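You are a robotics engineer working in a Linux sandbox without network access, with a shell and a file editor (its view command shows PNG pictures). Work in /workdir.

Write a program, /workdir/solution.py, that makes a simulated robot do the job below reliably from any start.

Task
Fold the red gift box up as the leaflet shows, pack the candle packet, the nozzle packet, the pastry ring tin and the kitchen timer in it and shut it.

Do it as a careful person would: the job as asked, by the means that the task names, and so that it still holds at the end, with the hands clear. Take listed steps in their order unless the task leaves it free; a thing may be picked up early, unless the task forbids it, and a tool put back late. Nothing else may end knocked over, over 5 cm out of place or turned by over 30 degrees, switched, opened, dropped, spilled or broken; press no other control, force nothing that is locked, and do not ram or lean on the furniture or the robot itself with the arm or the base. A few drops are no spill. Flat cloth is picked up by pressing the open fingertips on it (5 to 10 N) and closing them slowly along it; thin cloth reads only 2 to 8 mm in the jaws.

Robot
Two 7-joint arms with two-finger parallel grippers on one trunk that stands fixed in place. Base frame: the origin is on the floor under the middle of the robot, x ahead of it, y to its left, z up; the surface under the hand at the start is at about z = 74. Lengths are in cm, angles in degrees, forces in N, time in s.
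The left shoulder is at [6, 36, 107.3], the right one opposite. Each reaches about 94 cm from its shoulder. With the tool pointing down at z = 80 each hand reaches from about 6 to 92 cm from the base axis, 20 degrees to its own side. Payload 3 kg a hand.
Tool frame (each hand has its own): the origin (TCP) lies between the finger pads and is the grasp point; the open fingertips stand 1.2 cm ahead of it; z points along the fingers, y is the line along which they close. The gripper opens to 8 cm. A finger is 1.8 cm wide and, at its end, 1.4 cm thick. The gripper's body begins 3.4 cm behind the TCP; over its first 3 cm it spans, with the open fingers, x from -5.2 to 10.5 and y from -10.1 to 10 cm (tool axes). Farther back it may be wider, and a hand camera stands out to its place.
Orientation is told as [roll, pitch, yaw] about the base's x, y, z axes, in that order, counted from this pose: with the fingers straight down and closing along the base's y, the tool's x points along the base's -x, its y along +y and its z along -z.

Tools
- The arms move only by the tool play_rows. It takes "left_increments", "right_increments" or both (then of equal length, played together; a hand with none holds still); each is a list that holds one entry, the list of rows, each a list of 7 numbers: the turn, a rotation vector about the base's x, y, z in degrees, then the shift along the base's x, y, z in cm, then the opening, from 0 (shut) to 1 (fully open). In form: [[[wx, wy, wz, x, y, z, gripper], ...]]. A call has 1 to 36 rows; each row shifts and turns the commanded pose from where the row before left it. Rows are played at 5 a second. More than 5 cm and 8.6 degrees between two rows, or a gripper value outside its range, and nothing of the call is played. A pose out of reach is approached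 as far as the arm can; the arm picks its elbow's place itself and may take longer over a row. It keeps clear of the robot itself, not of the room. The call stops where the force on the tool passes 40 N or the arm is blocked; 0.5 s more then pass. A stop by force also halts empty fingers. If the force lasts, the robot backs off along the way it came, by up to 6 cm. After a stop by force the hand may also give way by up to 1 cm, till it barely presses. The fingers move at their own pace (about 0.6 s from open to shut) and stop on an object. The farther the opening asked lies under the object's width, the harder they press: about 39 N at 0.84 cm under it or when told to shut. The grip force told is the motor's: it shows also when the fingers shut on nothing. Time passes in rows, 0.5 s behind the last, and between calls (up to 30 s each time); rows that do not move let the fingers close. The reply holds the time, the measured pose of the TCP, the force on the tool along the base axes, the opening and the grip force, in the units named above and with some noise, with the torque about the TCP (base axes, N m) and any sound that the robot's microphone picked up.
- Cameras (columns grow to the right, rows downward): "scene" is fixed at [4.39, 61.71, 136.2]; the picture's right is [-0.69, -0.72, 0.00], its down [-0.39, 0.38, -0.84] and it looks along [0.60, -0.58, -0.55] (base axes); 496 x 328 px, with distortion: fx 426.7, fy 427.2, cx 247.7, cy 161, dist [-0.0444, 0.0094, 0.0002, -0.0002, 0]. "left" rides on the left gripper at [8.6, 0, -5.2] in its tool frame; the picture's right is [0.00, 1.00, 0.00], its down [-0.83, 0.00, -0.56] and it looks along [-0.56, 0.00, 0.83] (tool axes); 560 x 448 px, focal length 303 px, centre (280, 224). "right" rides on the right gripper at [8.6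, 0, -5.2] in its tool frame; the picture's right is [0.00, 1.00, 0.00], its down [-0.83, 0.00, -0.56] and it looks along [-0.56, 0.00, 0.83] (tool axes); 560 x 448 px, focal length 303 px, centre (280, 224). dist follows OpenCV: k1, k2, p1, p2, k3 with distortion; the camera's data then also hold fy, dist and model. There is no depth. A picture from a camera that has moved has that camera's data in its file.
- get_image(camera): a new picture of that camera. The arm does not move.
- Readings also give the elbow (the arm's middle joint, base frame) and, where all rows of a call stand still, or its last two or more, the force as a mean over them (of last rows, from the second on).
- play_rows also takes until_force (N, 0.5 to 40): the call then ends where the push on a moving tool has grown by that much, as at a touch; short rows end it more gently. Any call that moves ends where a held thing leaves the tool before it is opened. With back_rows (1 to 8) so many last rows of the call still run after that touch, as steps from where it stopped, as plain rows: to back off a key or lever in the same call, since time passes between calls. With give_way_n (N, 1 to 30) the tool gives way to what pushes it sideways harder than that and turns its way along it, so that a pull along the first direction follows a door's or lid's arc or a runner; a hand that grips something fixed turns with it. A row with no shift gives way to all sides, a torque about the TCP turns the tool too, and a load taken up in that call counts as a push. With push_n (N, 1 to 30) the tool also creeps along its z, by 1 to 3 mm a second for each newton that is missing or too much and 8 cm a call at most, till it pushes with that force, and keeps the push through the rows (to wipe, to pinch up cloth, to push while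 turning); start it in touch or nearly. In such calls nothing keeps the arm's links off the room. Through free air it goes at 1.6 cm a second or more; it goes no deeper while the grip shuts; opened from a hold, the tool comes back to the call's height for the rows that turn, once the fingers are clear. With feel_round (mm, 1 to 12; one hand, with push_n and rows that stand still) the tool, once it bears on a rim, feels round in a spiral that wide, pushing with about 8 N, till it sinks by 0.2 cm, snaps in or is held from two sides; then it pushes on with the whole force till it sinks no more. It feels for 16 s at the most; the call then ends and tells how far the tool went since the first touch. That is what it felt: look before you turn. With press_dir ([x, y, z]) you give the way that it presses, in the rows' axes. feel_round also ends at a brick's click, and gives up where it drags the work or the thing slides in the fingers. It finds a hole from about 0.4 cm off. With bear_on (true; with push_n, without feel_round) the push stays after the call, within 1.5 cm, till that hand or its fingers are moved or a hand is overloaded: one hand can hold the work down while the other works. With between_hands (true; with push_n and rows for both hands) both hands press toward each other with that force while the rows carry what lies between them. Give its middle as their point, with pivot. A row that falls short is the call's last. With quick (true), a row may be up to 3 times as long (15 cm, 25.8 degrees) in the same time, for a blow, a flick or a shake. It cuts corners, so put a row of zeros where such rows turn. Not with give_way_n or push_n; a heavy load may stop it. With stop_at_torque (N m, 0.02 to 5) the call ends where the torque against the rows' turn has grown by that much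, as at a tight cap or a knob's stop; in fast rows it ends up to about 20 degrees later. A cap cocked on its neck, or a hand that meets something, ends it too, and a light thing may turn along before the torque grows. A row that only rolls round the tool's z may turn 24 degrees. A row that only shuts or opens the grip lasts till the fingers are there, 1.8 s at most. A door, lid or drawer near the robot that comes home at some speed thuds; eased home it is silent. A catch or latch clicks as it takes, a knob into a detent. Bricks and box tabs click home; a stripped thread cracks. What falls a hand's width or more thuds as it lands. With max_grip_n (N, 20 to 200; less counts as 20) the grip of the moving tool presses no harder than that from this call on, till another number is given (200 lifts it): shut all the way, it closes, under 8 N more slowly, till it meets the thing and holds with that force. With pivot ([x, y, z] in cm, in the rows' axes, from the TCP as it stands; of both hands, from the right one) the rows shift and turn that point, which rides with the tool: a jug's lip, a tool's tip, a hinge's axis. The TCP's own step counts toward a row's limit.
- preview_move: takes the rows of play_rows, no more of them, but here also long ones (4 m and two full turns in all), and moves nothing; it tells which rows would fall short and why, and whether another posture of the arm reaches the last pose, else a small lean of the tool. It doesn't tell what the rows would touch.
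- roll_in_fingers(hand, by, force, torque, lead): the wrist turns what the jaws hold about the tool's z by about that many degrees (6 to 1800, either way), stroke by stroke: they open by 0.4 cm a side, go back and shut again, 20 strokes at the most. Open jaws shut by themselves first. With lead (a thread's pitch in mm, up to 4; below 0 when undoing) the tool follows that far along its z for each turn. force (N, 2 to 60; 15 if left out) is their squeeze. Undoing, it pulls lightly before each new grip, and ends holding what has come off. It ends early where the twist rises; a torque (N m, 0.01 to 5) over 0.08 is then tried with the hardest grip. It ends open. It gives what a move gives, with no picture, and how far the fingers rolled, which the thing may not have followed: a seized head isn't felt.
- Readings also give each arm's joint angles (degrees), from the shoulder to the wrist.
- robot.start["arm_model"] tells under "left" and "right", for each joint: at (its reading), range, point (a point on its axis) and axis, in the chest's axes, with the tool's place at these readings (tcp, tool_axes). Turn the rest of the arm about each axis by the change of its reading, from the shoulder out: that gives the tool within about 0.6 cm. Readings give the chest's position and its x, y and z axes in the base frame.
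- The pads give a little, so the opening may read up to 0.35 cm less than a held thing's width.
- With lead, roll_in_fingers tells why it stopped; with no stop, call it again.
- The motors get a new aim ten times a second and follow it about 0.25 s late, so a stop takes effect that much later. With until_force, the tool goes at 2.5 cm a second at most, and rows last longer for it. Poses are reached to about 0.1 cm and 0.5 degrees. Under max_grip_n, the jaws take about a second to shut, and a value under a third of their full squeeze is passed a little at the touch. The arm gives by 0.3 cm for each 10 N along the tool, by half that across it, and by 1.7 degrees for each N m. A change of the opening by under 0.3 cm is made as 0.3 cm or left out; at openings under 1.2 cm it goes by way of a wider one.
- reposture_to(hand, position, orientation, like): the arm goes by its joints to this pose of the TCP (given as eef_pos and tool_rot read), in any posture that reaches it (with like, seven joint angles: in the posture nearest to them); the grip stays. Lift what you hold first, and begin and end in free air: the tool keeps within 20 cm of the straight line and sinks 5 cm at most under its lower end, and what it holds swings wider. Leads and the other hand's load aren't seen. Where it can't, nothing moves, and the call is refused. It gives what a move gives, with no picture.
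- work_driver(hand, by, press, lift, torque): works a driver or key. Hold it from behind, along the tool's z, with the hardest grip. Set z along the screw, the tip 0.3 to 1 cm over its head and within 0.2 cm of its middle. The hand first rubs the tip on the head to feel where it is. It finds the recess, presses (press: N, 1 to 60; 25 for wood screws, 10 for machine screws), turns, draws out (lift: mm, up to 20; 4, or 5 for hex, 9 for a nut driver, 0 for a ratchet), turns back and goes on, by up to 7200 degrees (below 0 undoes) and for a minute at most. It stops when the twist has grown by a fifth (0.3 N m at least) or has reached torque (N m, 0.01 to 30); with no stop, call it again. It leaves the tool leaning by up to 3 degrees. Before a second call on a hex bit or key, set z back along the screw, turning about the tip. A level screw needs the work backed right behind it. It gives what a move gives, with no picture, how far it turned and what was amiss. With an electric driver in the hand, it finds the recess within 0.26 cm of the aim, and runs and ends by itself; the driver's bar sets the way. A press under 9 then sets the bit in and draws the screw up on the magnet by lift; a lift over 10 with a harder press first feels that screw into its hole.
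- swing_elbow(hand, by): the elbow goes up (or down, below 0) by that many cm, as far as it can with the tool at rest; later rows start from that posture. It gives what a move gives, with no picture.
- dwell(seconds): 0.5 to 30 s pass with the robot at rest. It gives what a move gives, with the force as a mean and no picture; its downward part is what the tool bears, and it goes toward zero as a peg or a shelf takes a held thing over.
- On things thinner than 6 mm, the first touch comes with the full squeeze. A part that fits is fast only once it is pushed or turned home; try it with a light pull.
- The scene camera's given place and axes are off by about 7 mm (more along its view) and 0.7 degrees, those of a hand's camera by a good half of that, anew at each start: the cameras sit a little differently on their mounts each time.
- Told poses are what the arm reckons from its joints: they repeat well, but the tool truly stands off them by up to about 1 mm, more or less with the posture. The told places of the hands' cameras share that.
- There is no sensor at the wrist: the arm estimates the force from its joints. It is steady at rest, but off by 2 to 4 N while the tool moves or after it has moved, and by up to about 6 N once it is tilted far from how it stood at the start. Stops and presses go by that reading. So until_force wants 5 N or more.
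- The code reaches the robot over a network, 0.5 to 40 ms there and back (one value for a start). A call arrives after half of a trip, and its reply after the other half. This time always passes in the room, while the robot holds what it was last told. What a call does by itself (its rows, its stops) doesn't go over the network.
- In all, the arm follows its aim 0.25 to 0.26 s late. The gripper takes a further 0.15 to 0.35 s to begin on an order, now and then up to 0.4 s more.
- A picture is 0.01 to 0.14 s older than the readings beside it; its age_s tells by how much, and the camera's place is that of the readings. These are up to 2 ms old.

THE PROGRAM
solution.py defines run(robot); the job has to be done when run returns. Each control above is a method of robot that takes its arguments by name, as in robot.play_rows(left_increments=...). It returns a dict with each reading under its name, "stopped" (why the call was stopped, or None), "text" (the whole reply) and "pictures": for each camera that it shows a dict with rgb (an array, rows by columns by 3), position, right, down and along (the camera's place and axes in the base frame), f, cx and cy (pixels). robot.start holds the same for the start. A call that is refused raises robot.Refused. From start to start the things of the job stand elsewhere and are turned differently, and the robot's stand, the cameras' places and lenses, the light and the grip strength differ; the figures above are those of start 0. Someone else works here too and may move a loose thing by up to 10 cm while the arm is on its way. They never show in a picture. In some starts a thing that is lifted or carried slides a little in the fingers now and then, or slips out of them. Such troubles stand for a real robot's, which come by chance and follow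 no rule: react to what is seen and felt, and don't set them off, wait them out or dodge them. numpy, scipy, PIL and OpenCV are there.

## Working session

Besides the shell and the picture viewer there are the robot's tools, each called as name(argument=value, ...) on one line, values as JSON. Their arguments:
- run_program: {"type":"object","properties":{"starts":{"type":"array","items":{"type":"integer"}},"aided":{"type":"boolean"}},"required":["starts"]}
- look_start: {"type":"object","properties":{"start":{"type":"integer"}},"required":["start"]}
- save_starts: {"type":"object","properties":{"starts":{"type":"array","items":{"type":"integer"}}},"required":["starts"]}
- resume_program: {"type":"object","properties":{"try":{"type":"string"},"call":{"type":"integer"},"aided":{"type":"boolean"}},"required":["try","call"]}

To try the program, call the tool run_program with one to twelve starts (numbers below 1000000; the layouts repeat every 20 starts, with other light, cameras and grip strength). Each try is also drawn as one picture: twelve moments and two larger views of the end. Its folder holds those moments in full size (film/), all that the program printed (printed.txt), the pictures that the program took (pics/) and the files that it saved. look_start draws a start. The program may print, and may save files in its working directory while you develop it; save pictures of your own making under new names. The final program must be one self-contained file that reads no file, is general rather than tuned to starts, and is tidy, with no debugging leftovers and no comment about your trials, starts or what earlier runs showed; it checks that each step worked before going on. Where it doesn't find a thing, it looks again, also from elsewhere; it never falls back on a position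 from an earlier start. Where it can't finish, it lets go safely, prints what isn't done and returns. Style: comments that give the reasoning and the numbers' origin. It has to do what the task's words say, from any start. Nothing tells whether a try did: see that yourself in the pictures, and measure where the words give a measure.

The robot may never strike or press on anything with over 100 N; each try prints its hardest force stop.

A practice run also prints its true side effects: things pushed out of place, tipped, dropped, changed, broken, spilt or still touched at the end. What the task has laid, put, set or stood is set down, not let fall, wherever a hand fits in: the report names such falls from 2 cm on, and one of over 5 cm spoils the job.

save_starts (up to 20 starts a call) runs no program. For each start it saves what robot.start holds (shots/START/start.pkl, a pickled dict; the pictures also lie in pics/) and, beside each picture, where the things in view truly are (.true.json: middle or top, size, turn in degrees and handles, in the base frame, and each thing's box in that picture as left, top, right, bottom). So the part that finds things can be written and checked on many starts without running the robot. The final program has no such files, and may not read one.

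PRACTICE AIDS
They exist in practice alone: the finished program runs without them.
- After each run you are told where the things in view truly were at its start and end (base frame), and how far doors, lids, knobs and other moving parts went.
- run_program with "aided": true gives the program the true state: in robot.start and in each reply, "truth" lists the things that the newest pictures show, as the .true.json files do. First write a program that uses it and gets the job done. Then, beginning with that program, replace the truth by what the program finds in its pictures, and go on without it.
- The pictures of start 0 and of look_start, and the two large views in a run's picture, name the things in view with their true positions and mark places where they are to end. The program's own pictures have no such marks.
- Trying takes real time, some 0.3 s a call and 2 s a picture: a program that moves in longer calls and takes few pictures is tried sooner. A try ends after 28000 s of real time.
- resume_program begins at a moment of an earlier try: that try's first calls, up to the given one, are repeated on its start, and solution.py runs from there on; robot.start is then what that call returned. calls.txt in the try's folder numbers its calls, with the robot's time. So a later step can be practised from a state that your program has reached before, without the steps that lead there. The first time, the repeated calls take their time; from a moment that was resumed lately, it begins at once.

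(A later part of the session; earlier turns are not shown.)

View /workdir/v/a.png

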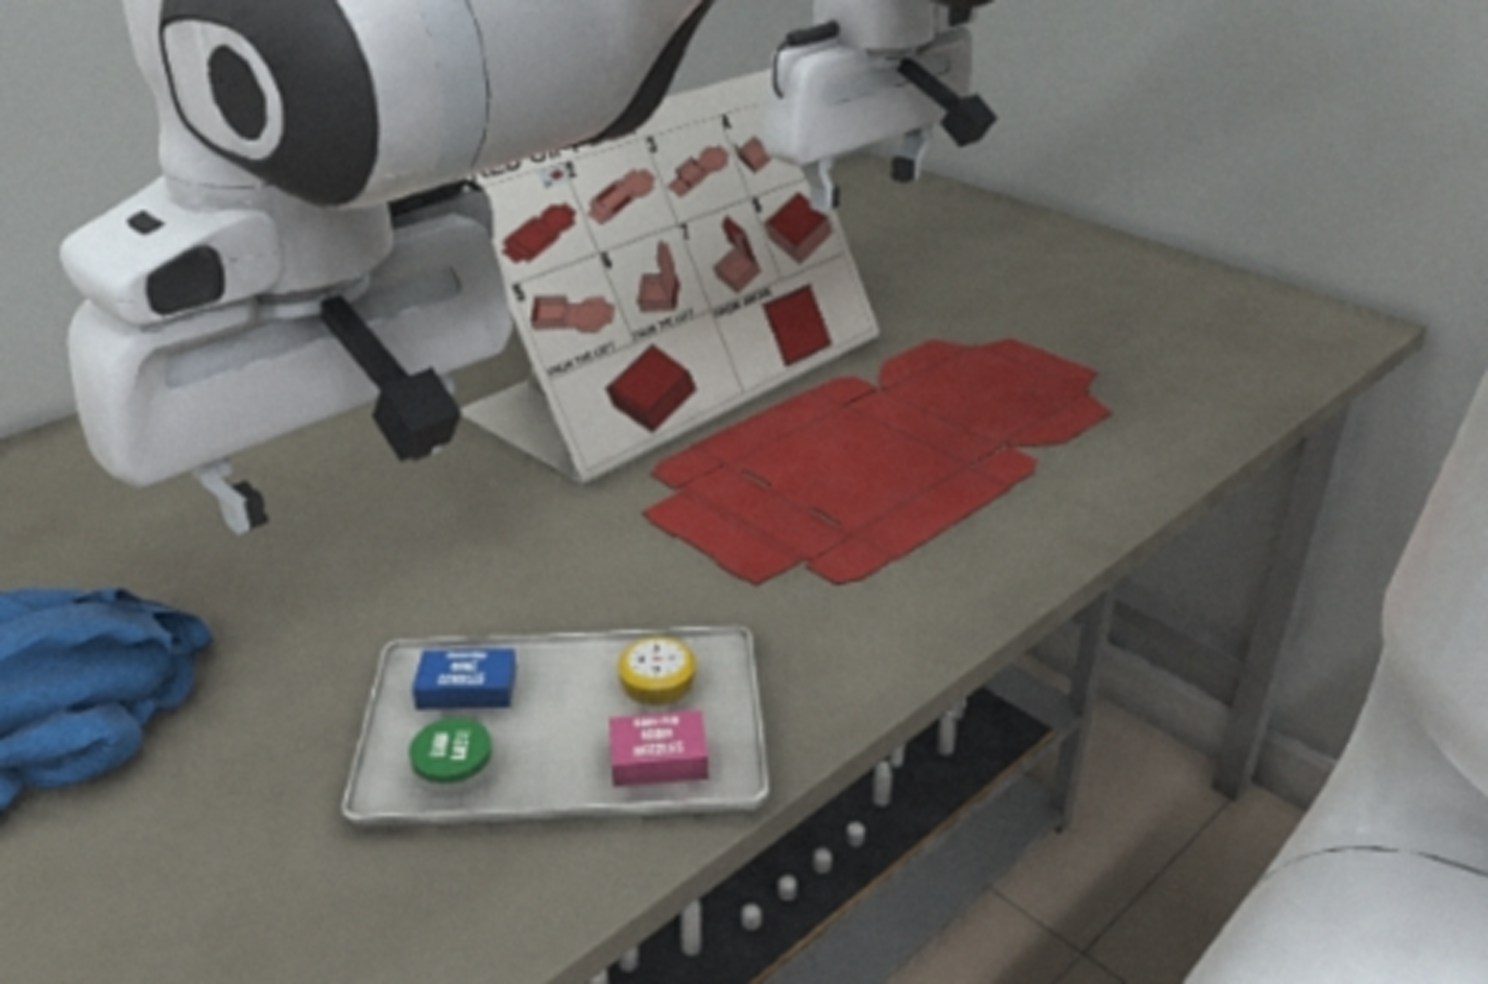

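View /workdir/v/b.png

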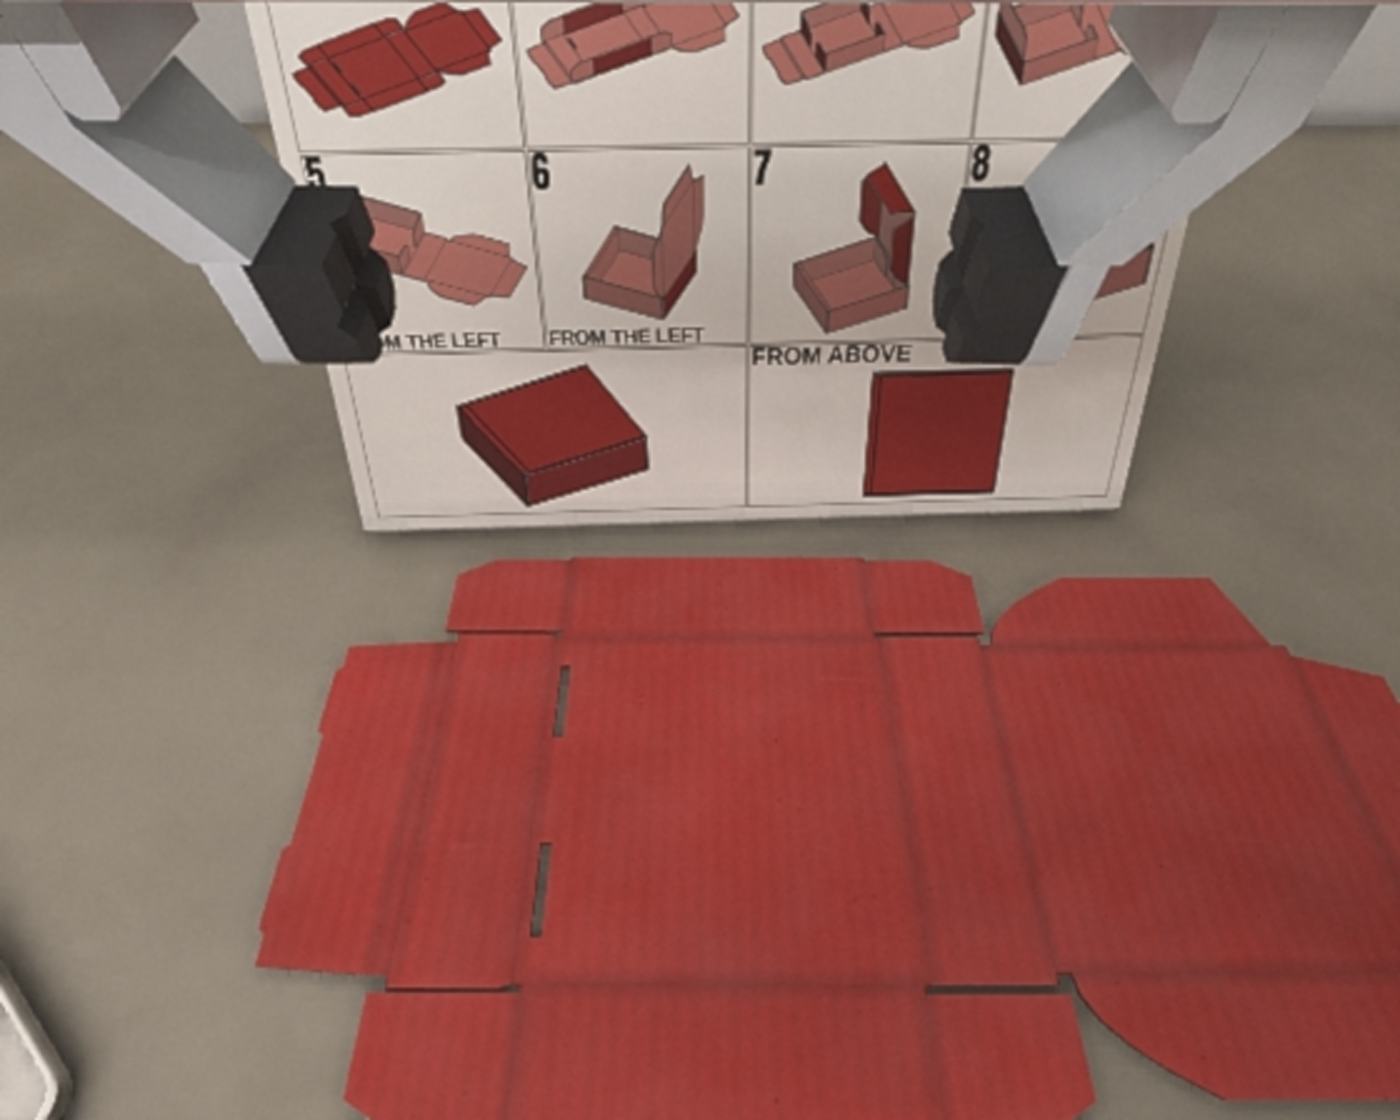

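View /workdir/v/all_scene0.png

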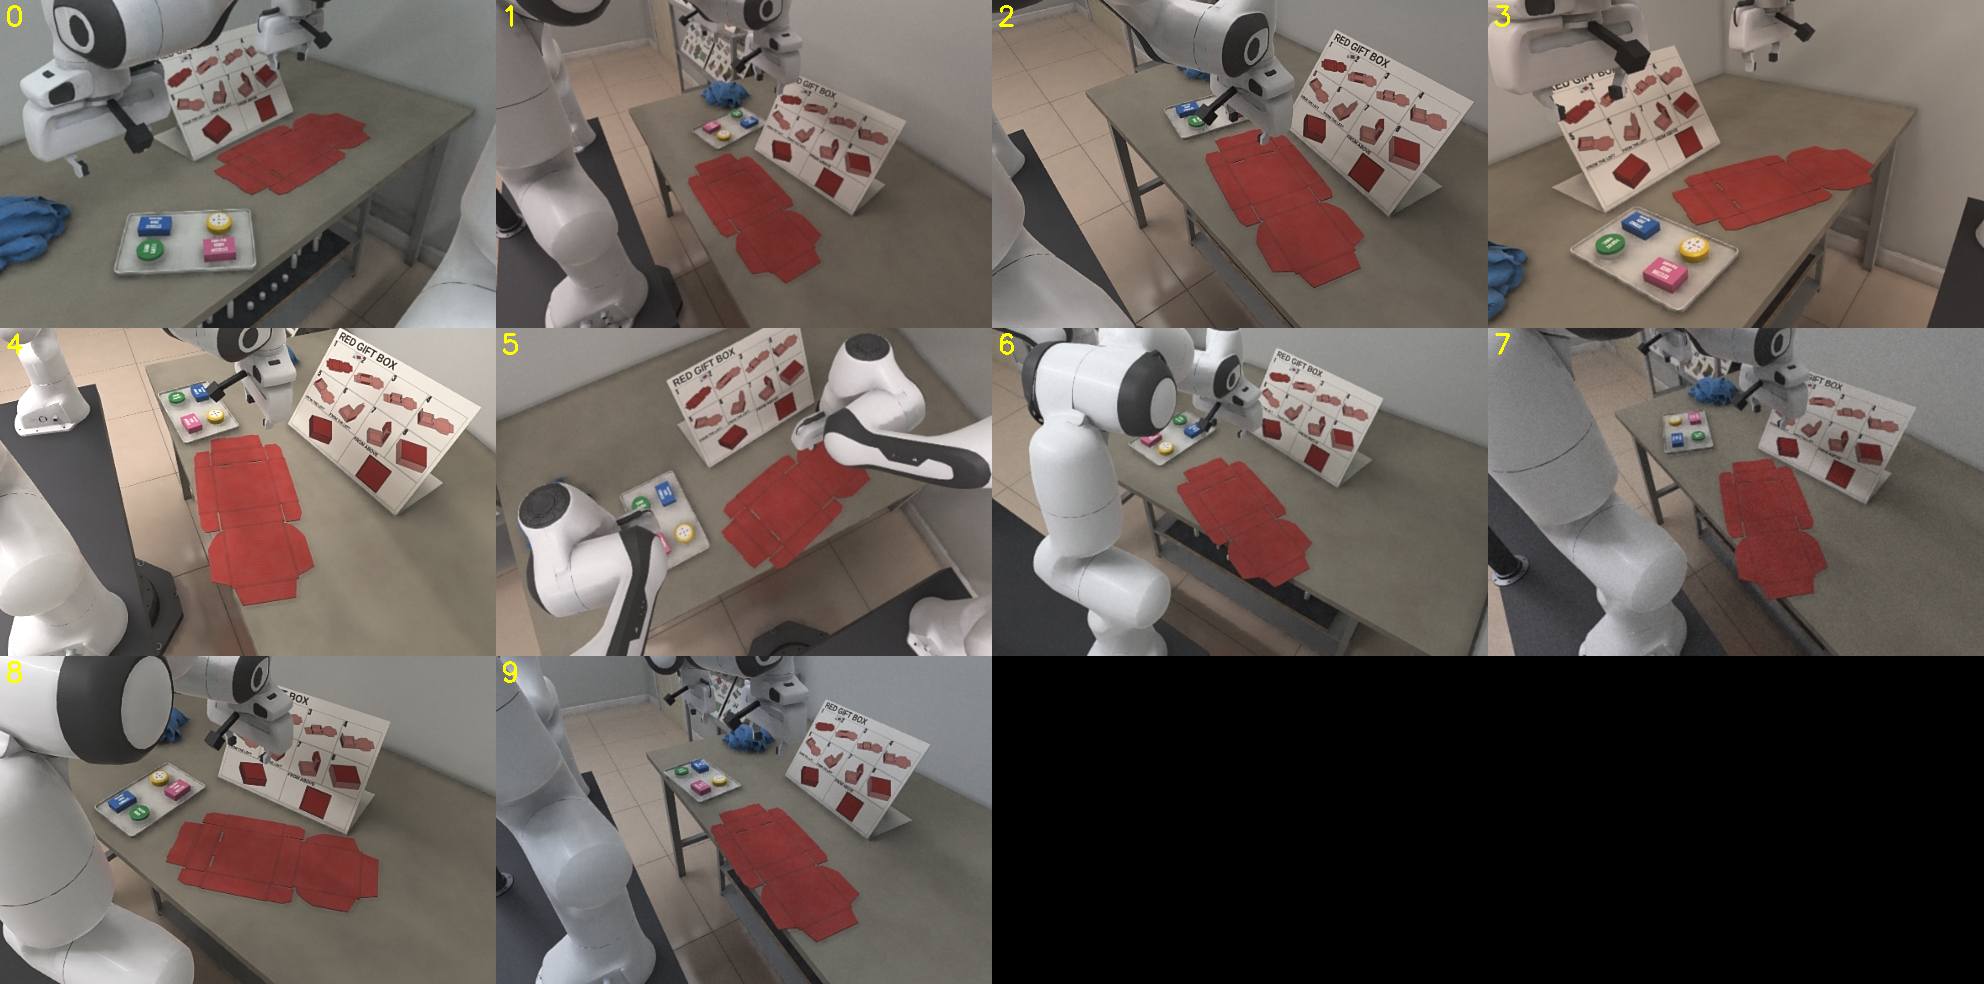

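View /workdir/v/all_right0.png

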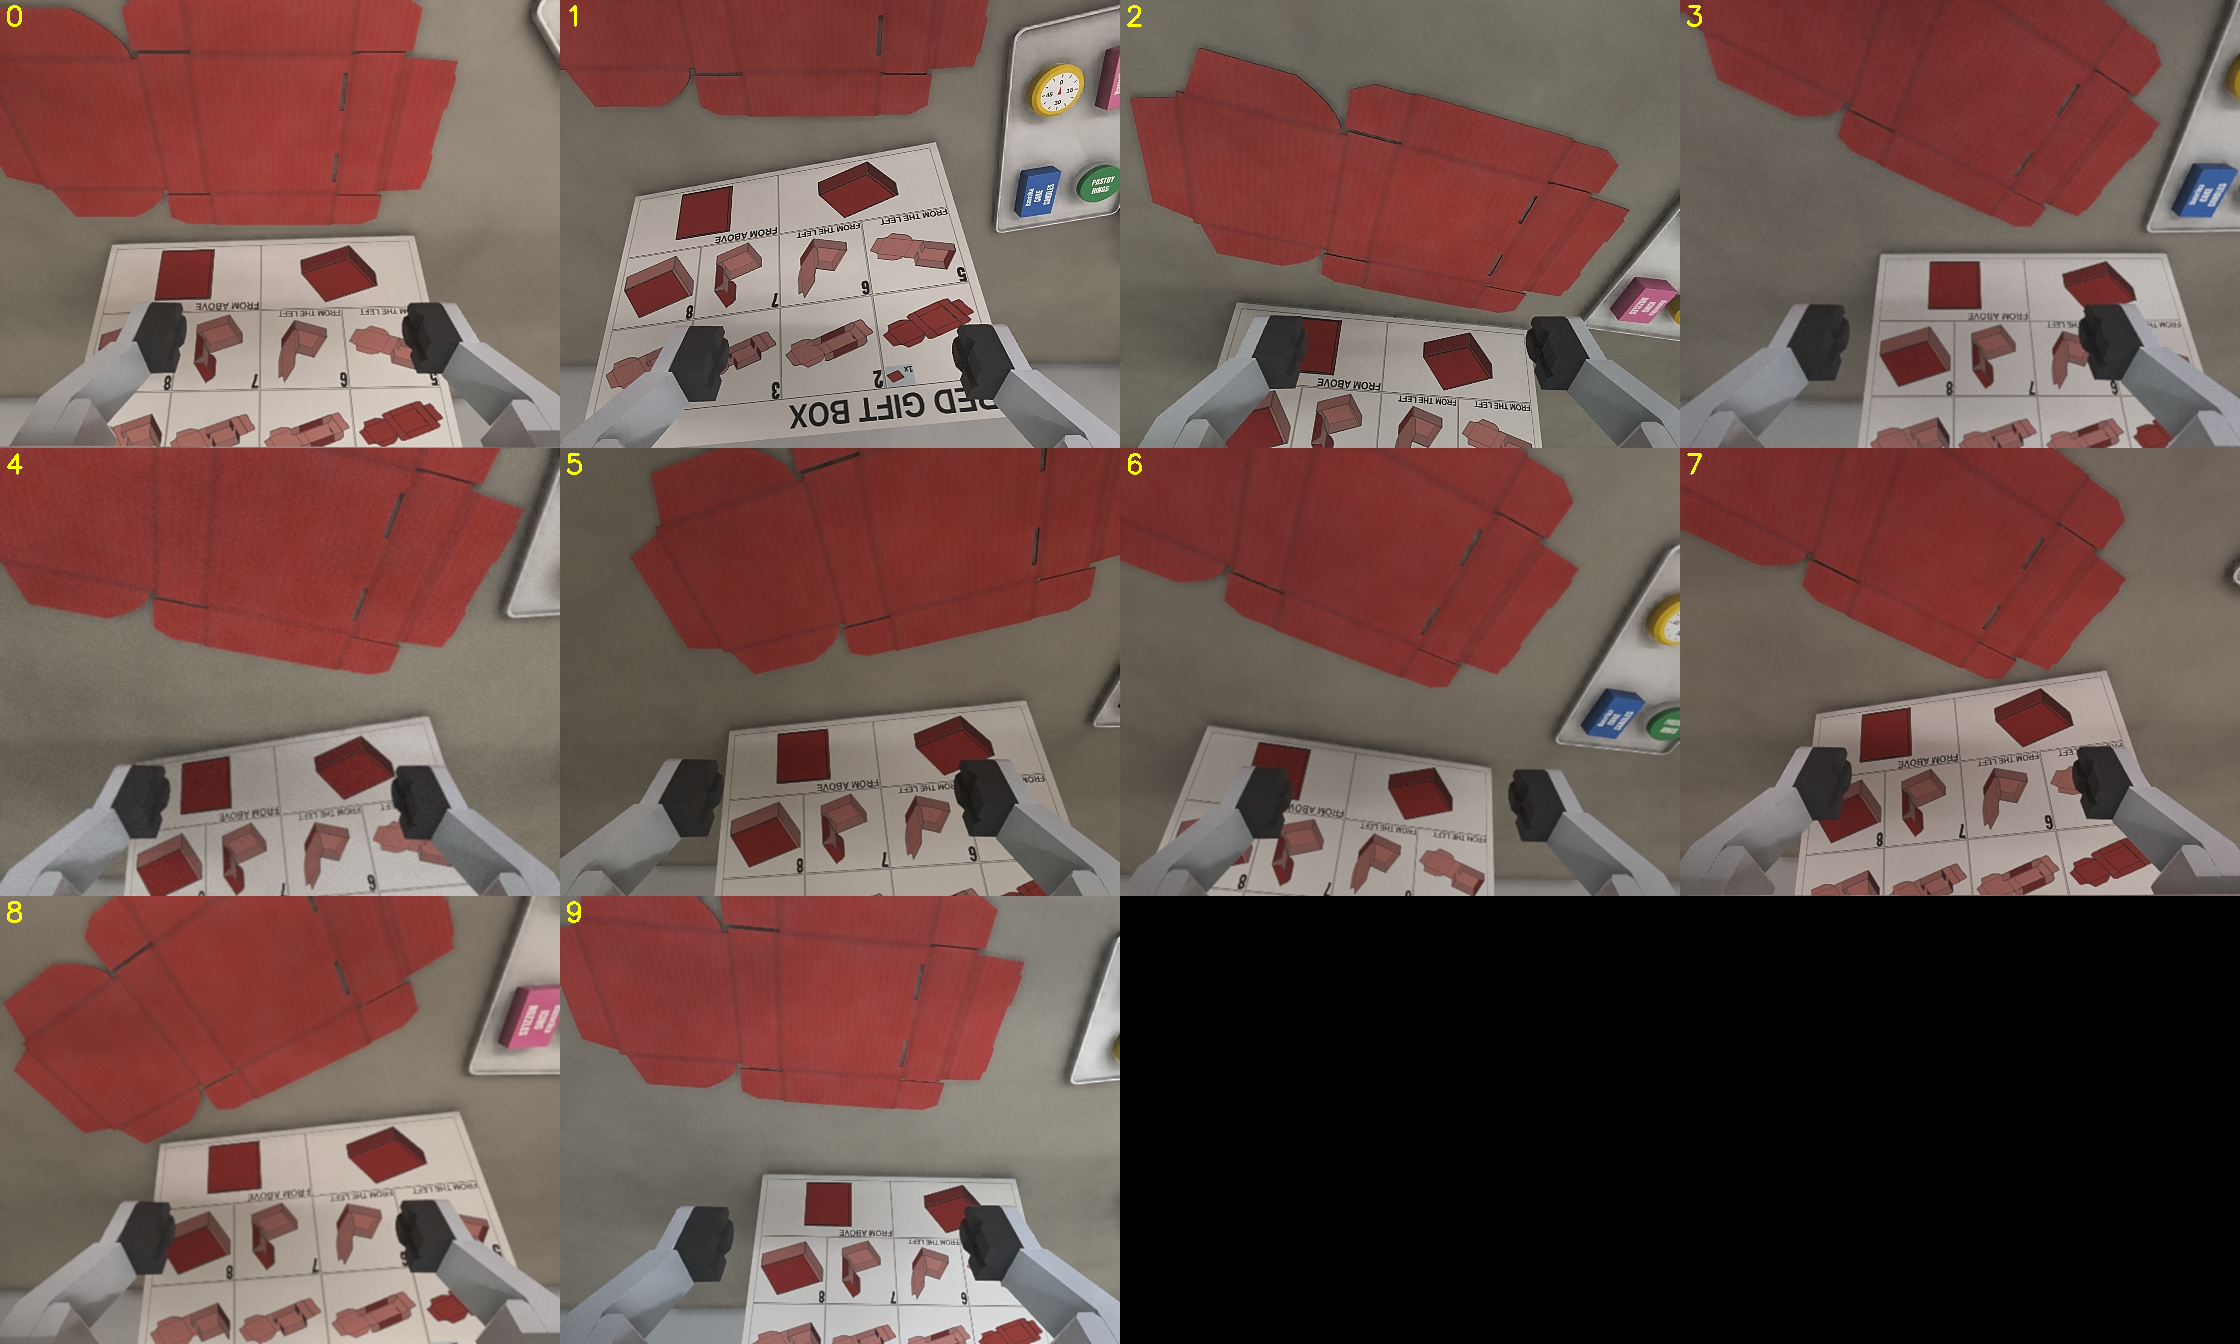

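```bash
cd /workdir; python3 -c "
import cv2, numpy as np
im=cv2.imread('shots/1/pics/000_right.png'); cv2.imwrite('v/b.png',cv2.resize(im[::-1,::-1][:320],None,fx=3.2,fy=3.2,interpolation=cv2.INTER_CUBIC))
"
python3 - <<'E'
import json,pickle
seen={}
for i in range(20):
  for c in ['scene','right','left']:
    d=json.load(open(f'/workdir/shots/{i}/pics/000_{c}.true.json'))['things']
    for t in d:
        if t['name'] not in seen:
            seen[t['name']]=1
            print(i,t)
E
```

```text
0 {'name': 'red gift box', 'centre': [69.5, -14.2, 74.1], 'size': [15.3, 16.3, 0.3], 'yaw': 180.0, 'tilt': 0, 'foot_top_z': [74.0, 74.3], 'box': [242, 136, 324, 179]}
0 {'name': 'candle packet', 'centre': [67.6, 27.9, 75.4], 'size': [6.6, 4.2, 2.0], 'yaw': -132.0, 'tilt': 0, 'foot_top_z': [74.4, 76.4], 'box': [137, 216, 173, 237]}
0 {'name': 'red gift box inside', 'top': [69.5, -14.3, 74.3], 'size': [12.6, 12.6], 'yaw': 180.0}
0 {'name': 'nozzle packet', 'centre': [53.0, 22.6, 75.4], 'size': [6.2, 4.4, 2.1], 'yaw': -127.0, 'tilt': 0, 'foot_top_z': [74.4, 76.5], 'box': [203, 237, 236, 262]}
0 {'name': 'pastry ring tin', 'centre': [61.6, 32.9, 75.4], 'size': [5.3, 5.3, 2.1], 'yaw': 140.0, 'tilt': 0, 'foot_top_z': [74.4, 76.5], 'box': [136, 239, 164, 265]}
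0 {'name': 'kitchen timer', 'centre': [58.9, 17.6, 75.4], 'size': [5.5, 5.5, 2.1], 'yaw': 140.0, 'tilt': 0, 'foot_top_z': [74.4, 76.5], 'box': [205, 213, 232, 235]}
0 {'name': 'red gift box right side', 'centre': [59.4, -14.1, 74.1], 'moves': 'turns', 'axis': [0.0, 1.0, 0.0], 'pivot': [61.8, -14.1, 74.1], 'now': -0.0, 'shut_open': [90.0, 0.0], 'box': [284, 155, 337, 187]}
0 {'name': 'red gift box front wall', 'centre': [69.5, -3.5, 74.1], 'moves': 'turns', 'axis': [1.0, 0.0, 0.0], 'pivot': [69.5, -6.0, 74.1], 'now': -0.0, 'shut_open': [90.0, 0.0], 'box': [227, 155, 283, 187]}
0 {'name': 'red gift box left side', 'centre': [79.6, -14.2, 74.1], 'moves': 'turns', 'axis': [0.0, -1.0, 0.0], 'pivot': [77.1, -14.2, 74.1], 'now': -0.0, 'shut_open': [90.0, 0.0], 'box': [231, 130, 280, 155]}
0 {'name': 'red gift box wall top', 'centre': [69.5, -0.7, 74.1], 'moves': 'turns', 'axis': [1.0, 0.0, 0.0], 'pivot': [69.5, -1.1, 74.1], 'now': -0.0, 'shut_open': [90.0, 0.0], 'box': [227, 163, 268, 188]}
0 {'name': 'red gift box back wall', 'centre': [69.5, -24.8, 74.1], 'moves': 'turns', 'axis': [-1.0, 0.0, 0.0], 'pivot': [69.5, -22.3, 74.1], 'now': -0.0, 'shut_open': [90.0, 0.0], 'box': [281, 130, 335, 155]}
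0 {'name': 'red gift box right front ear', 'centre': [59.4, -3.4, 74.1], 'handles': [[59.8, -1.1, 74.1]], 'moves': 'turns', 'axis': [1.0, 0.0, 0.0], 'pivot': [59.3, -6.3, 74.1], 'now': -0.0, 'shut_open': [90.0, 0.0], 'box': [268, 179, 298, 195]}
0 {'name': 'red gift box right back ear', 'centre': [59.4, -24.7, 74.1], 'handles': [[59.8, -26.8, 74.1]], 'moves': 'turns', 'axis': [-1.0, 0.0, 0.0], 'pivot': [59.3, -22.0, 74.1], 'now': 0.0, 'shut_open': [90.0, 0.0], 'box': [324, 148, 345, 162]}
0 {'name': 'red gift box inner wall', 'centre': [69.5, 2.0, 74.1], 'handles': [[69.5, 3.6, 74.1]], 'moves': 'turns', 'axis': [1.0, 0.0, 0.0], 'pivot': [69.5, -0.4, 74.1], 'now': 0.0, 'shut_open': [90.0, 0.0], 'box': [214, 164, 266, 196]}
0 {'name': 'red gift box left front ear', 'centre': [79.6, -3.4, 74.1], 'handles': [[78.6, -1.1, 74.1]], 'moves': 'turns', 'axis': [1.0, 0.0, 0.0], 'pivot': [79.7, -6.3, 74.1], 'now': -0.0, 'shut_open': [90.0, 0.0], 'box': [216, 148, 241, 164]}
0 {'name': 'white goods tray', 'centre': [60.2, 25.0, 74.6], 'size': [17.5, 27.0, 1.2], 'yaw': 140.0, 'tilt': 0, 'foot_top_z': [74.0, 75.2], 'box': [114, 209, 256, 277]}
1 {'name': 'red gift box leaflet', 'centre': [76.4, -24.2, 87.3], 'size': [42.0, 19.3, 26.5], 'yaw': -79.0, 'tilt': 0, 'foot_top_z': [74.0, 100.5], 'box': [259, 76, 410, 216]}
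1 {'name': 'blue t-shirt', 'centre': [71.5, 34.9, 76.8], 'corners': [[62.4, 42.7, 75.3], [69.9, 23.9, 75.1], [83.1, 30.1, 74.7], [71.9, 44.9, 77.8]], 'top_z': 81.3, 'own_corners': [[65.2, 36.7, 74.2], [68.1, 28.0, 74.2], [71.1, 25.3, 74.1], [67.1, 43.2, 74.1]], 'lies_open': 0.21, 'neck': [81.5, 32.8, 74.2], 'box': [204, 80, 255, 109]}
1 {'name': 'red gift box left back ear', 'centre': [57.5, -31.6, 74.1], 'handles': [[56.5, -33.7, 74.1]], 'moves': 'turns', 'axis': [-1.0, -0.01, 0.0], 'pivot': [57.5, -28.9, 74.1], 'now': 0.0, 'shut_open': [90.0, 0.0], 'box': [278, 193, 297, 210]}
2 {'name': 'red gift box right lid wing', 'centre': [46.5, -29.2, 74.1], 'handles': [[44.8, -30.0, 74.1]], 'moves': 'turns', 'axis': [0.26, 0.97, 0.0], 'pivot': [48.4, -29.4, 74.1], 'now': 0.0, 'shut_open': [90.0, 0.0], 'box': [264, 222, 303, 272]}
2 {'name': 'red gift box lid', 'centre': [55.3, -31.3, 74.1], 'moves': 'turns', 'axis': [-0.97, 0.26, 0.0], 'pivot': [57.3, -23.9, 74.1], 'now': 0.0, 'shut_open': [90.0, 0.0], 'box': [270, 201, 364, 275]}
2 {'name': 'red gift box left lid wing', 'centre': [64.0, -33.9, 74.1], 'handles': [[65.1, -35.3, 74.1]], 'moves': 'turns', 'axis': [-0.26, -0.97, 0.0], 'pivot': [62.3, -33.1, 74.1], 'now': 0.0, 'shut_open': [90.0, 0.0], 'box': [327, 202, 373, 248]}
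5 {'name': 'red gift box lid flap', 'centre': [60.9, -45.3, 74.1], 'handles': [[61.3, -46.6, 74.1]], 'moves': 'turns', 'axis': [-0.97, -0.26, 0.0], 'pivot': [60.4, -43.4, 74.1], 'now': 0.0, 'shut_open': [90.0, 0.0]}
```

View /workdir/v/b.png

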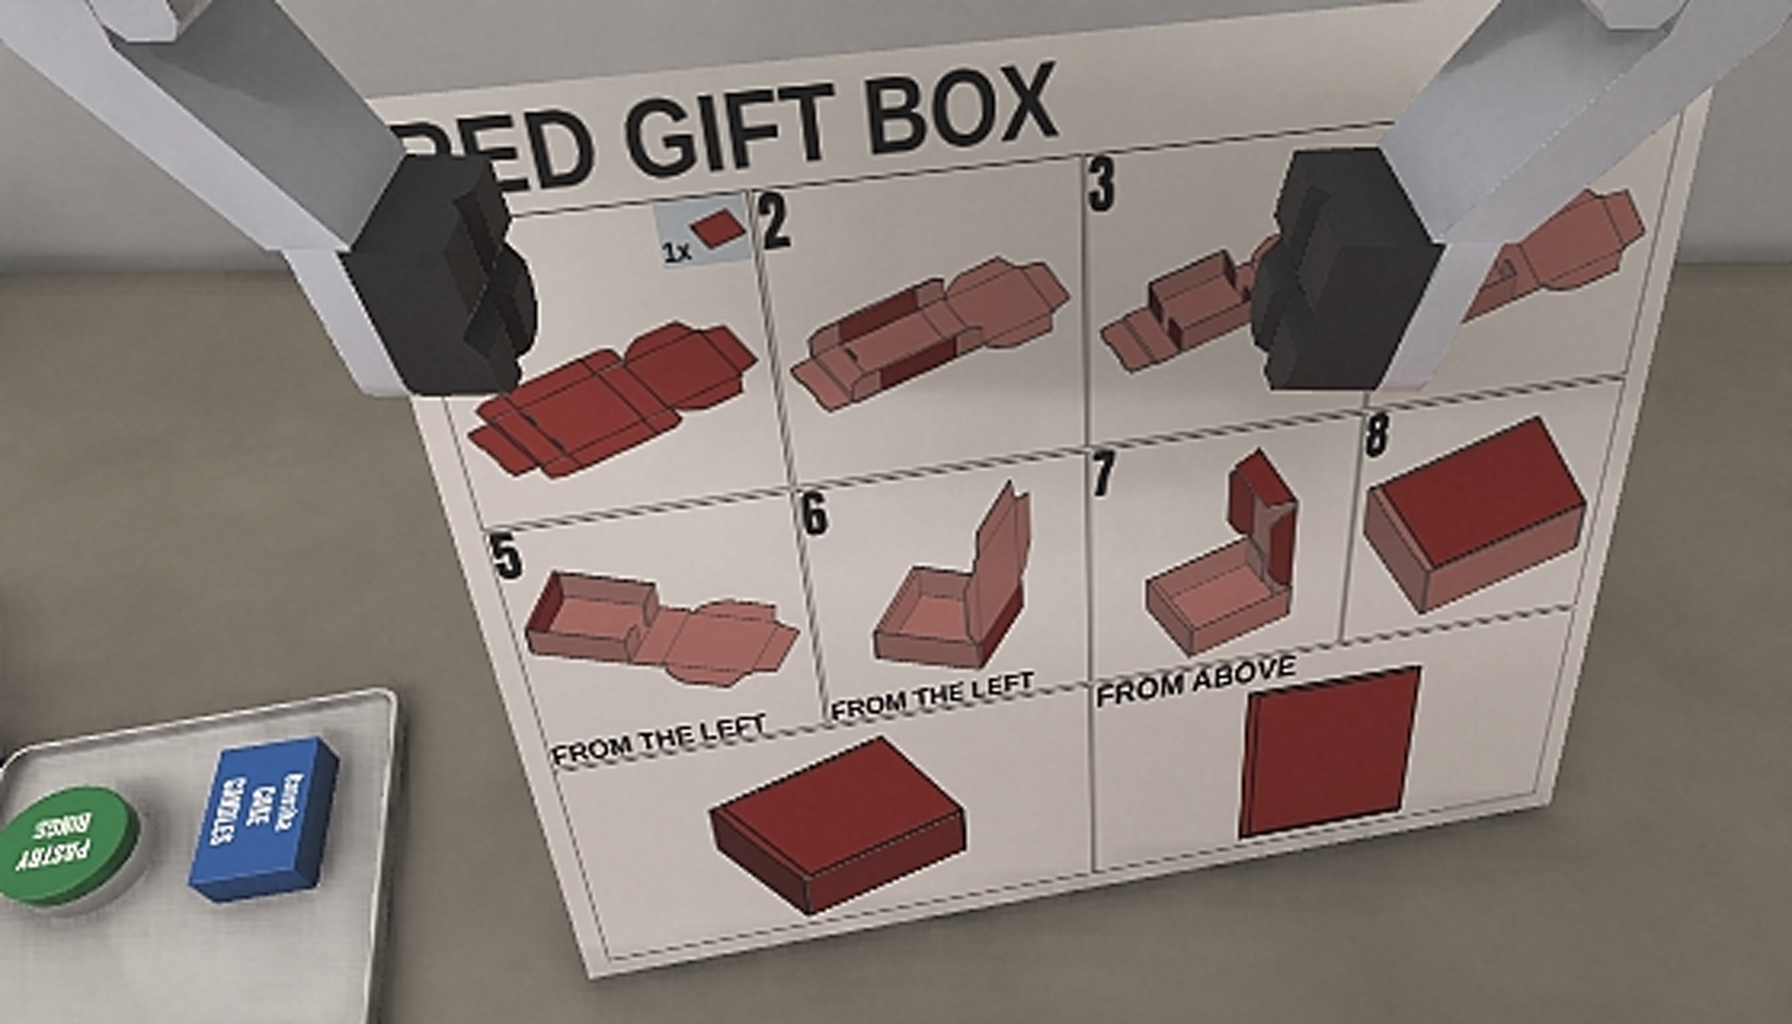

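View /workdir/v/all_scene1.png

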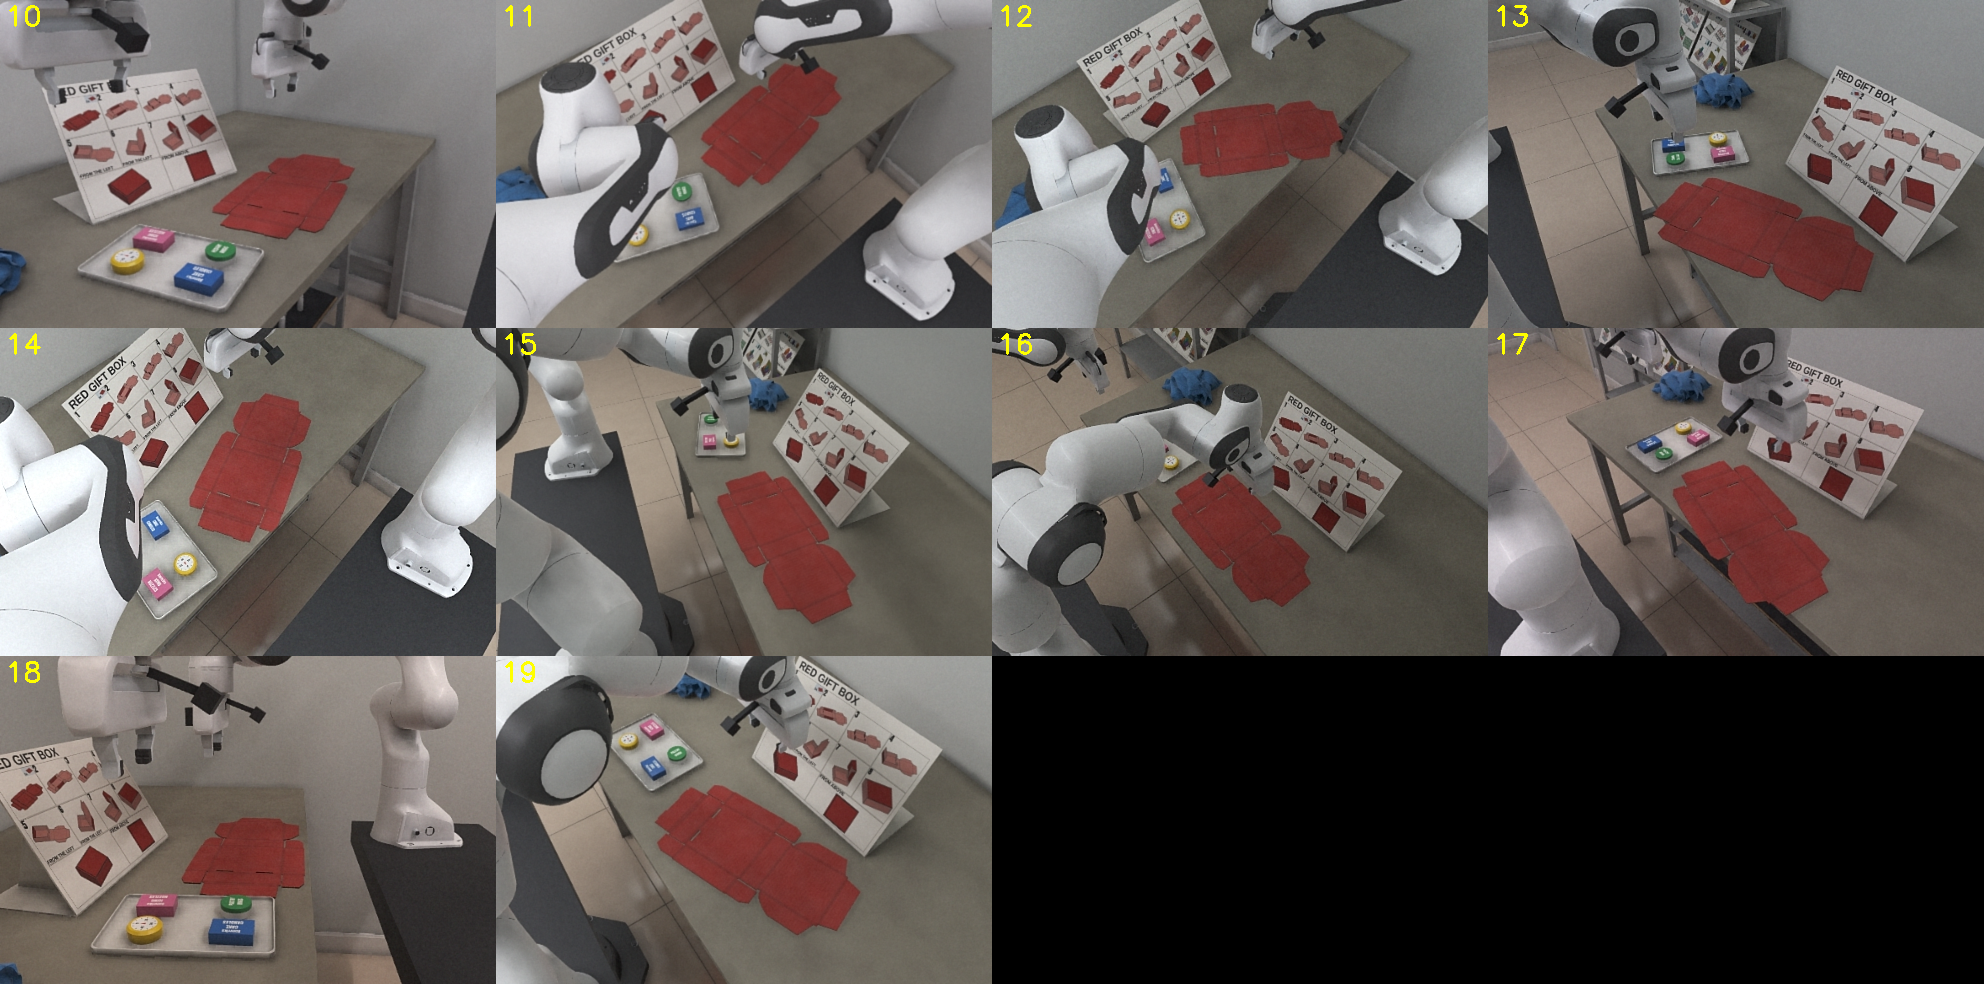

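```bash
cd /workdir; pip list 2>/dev/null | head -40; cat > tools.py <<'E'
import json,pickle,numpy as np,cv2
def start(i): return pickle.load(open(f'/workdir/shots/{i}/start.pkl','rb'))
def truth(i):
    T={}
    for c in ['scene','right','left']:
        for t in json.load(open(f'/workdir/shots/{i}/pics/000_{c}.true.json'))['things']: T[t['name']]=t
    return T
def proj(p,P):
    d=np.asarray(P,float)-p['position']
    z=d@np.asarray(p['along']); x=d@np.asarray(p['right'])/z; y=d@np.asarray(p['down'])/z
    if 'dist' in p and p['dist'] is not None:
        k1,k2,p1,p2,k3=p['dist']; r=x*x+y*y; g=1+k1*r+k2*r*r+k3*r**3
        x,y=x*g+2*p1*x*y+p2*(r+2*x*x),y*g+p1*(r+2*y*y)+2*p2*x*y
    return np.stack([p['cx']+p['f']*x,p['cy']+p.get('fy',p['f'])*y],-1)
def loadpic(path):
    p=json.load(open(path.replace('.png','.json')))
    p={k:(np.array(v) if isinstance(v,list) else v) for k,v in p.items()}
    p['rgb']=cv2.imread(path)[:,:,::-1].copy(); return p
E
python3 - <<'E'
import sys; sys.path.insert(0,'/workdir')
from tools import *
# mean local coordinates of pivots
acc={}
for i in range(20):
    T=truth(i); b=T['red gift box']; c=np.array(b['centre'])
    ax=None
    for n in ['red gift box front wall','red gift box back wall']:
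        if n in T: pass
    f=np.array(T['red gift box front wall']['pivot'])-np.array(T['red gift box back wall']['pivot'])
    a=np.radians(b['yaw']-180); U=np.array([np.cos(a),np.sin(a),0]); V=np.array([-np.sin(a),np.cos(a),0])
    for n,t in T.items():
        if 'pivot' in t:
            for k in ['pivot','centre']:
                d=np.array(t[k])-c; acc.setdefault((n,k),[]).append([d@U,d@V,t[k][2]])
    if 'red gift box leaflet' in T:
        t=T['red gift box leaflet']; d=np.array(t['centre'])-c; print(i,'leaflet',round(d@U,1),round(d@V,1),t['yaw'],b['yaw'], t['centre'])
for k,v in acc.items(): print(k,len(v),np.round(np.mean(v,0),2))
E
```

```text
1 leaflet 29.0 -3.6 -79.0 -179.0 [76.4, -24.2, 87.3]Traceback (most recent call last):
  File "<stdin>", line 10, in <module>
KeyError: 'red gift box front wall'
```

```bash
cd /workdir; python3 - <<'E'
import sys; sys.path.insert(0,'/workdir')
from tools import *
acc={}
for i in range(20):
    T=truth(i); b=T['red gift box']; c=np.array(b['centre'])
    a=np.radians(b['yaw']-180); U=np.array([np.cos(a),np.sin(a),0]); V=np.array([-np.sin(a),np.cos(a),0])
    for n,t in T.items():
        if 'pivot' in t:
            for k in ['pivot','centre']:
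                d=np.array(t[k])-c; acc.setdefault((n,k),[]).append([d@U,d@V,t[k][2]])
    if 'red gift box leaflet' in T:
        t=T['red gift box leaflet']; d=np.array(t['centre'])-c; print(i,'leaflet',round(d@U,1),round(d@V,1),t['yaw'],b['yaw'], t['centre'])
for k,v in sorted(acc.items()): print(k,len(v),np.round(np.mean(v,0),2))
# rectify start 2
for i in [2]:
    T=truth(i); b=T['red gift box']; c=np.array(b['centre']); a=np.radians(b['yaw']-180); U=np.array([np.cos(a),np.sin(a),0]); V=np.array([-np.sin(a),np.cos(a),0])
    p=start(i)['pictures']['right']
    s=30
    vv,uu=np.meshgrid(np.arange(22,-36,-1/s),np.arange(15,-15,-1/s))
    P=c+uu[...,None]*U+vv[...,None]*V; P[...,2]=74.25
    m=proj(p,P).astype(np.float32)
    im=cv2.remap(p['rgb'][:,:,::-1].copy(),m[...,0]-.5,m[...,1]-.5,cv2.INTER_CUBIC)
    for v in range(-35,22,5):
        x=int((22-v)*s); cv2.line(im,(x,0),(x,20),(0,255,255)); cv2.putText(im,str(v),(x,35),0,.5,(0,255,255))
    for u in range(-15,15,5):
        y=int((15-u)*s); cv2.line(im,(0,y),(20,y),(0,255,255)); cv2.putText(im,str(u),(22,y),0,.5,(0,255,255))
    cv2.imwrite('v/a.png',im)
E
```

```text
1 leaflet 29.0 -3.6 -79.0 -179.0 [76.4, -24.2, 87.3]
8 leaflet 28.7 -7.8 -83.0 -152.0 [79.4, -13.8, 87.3]
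14 leaflet 30.8 -7.1 -79.0 -158.0 [81.0, -18.8, 87.3]
16 leaflet 29.0 -10.5 -86.0 -179.0 [90.4, -26.7, 87.3]
18 leaflet 33.8 7.2 -95.0 180.0 [77.0, -9.8, 87.3]
19 leaflet 29.0 -11.4 -85.0 -160.0 [84.8, -21.6, 87.3]
('red gift box back wall', 'centre') 20 [-1.000e-02 -1.063e+01  7.410e+01]
('red gift box back wall', 'pivot') 20 [-2.00e-02 -8.16e+00  7.41e+01]
('red gift box front wall', 'centre') 17 [2.000e-02 1.064e+01 7.410e+01]
('red gift box front wall', 'pivot') 17 [-1.00e-02  8.15e+00  7.41e+01]
('red gift box inner wall', 'centre') 11 [3.000e-02 1.617e+01 7.410e+01]
('red gift box inner wall', 'pivot') 11 [2.000e-02 1.374e+01 7.410e+01]
('red gift box left back ear', 'centre') 17 [ 10.08 -10.59  74.1 ]
('red gift box left back ear', 'pivot') 17 [10.16 -7.84 74.1 ]
('red gift box left front ear', 'centre') 14 [10.11 10.73 74.1 ]
('red gift box left front ear', 'pivot') 14 [10.19  7.81 74.1 ]
('red gift box left lid wing', 'centre') 8 [  9.07 -21.06  74.1 ]
('red gift box left lid wing', 'pivot') 8 [  7.19 -20.75  74.1 ]
('red gift box left side', 'centre') 20 [ 1.012e+01 -1.000e-02  7.410e+01]
('red gift box left side', 'pivot') 20 [ 7.65e+00 -1.00e-02  7.41e+01]
('red gift box lid', 'centre') 7 [-2.000e-02 -2.073e+01  7.410e+01]
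('red gift box lid', 'pivot') 7 [-2.000e-02 -1.308e+01  7.410e+01]
('red gift box lid flap', 'centre') 2 [-2.000e-02 -3.034e+01  7.410e+01]
('red gift box lid flap', 'pivot') 2 [  0.   -28.36  74.1 ]
('red gift box right back ear', 'centre') 15 [-10.09 -10.55  74.1 ]
('red gift box right back ear', 'pivot') 15 [-10.18  -7.81  74.1 ]
('red gift box right front ear', 'centre') 11 [-10.07  10.77  74.1 ]
('red gift box right front ear', 'pivot') 11 [-10.16   7.82  74.1 ]
('red gift box right lid wing', 'centre') 5 [ -9.07 -21.03  74.1 ]
('red gift box right lid wing', 'pivot') 5 [ -7.17 -20.74  74.1 ]
('red gift box right side', 'centre') 18 [-1.011e+01  1.000e-02  7.410e+01]
('red gift box right side', 'pivot') 18 [-7.66e+00  1.00e-02  7.41e+01]
('red gift box wall top', 'centre') 14 [2.000e-02 1.342e+01 7.410e+01]
('red gift box wall top', 'pivot') 14 [ 0.   13.07 74.1 ]
```

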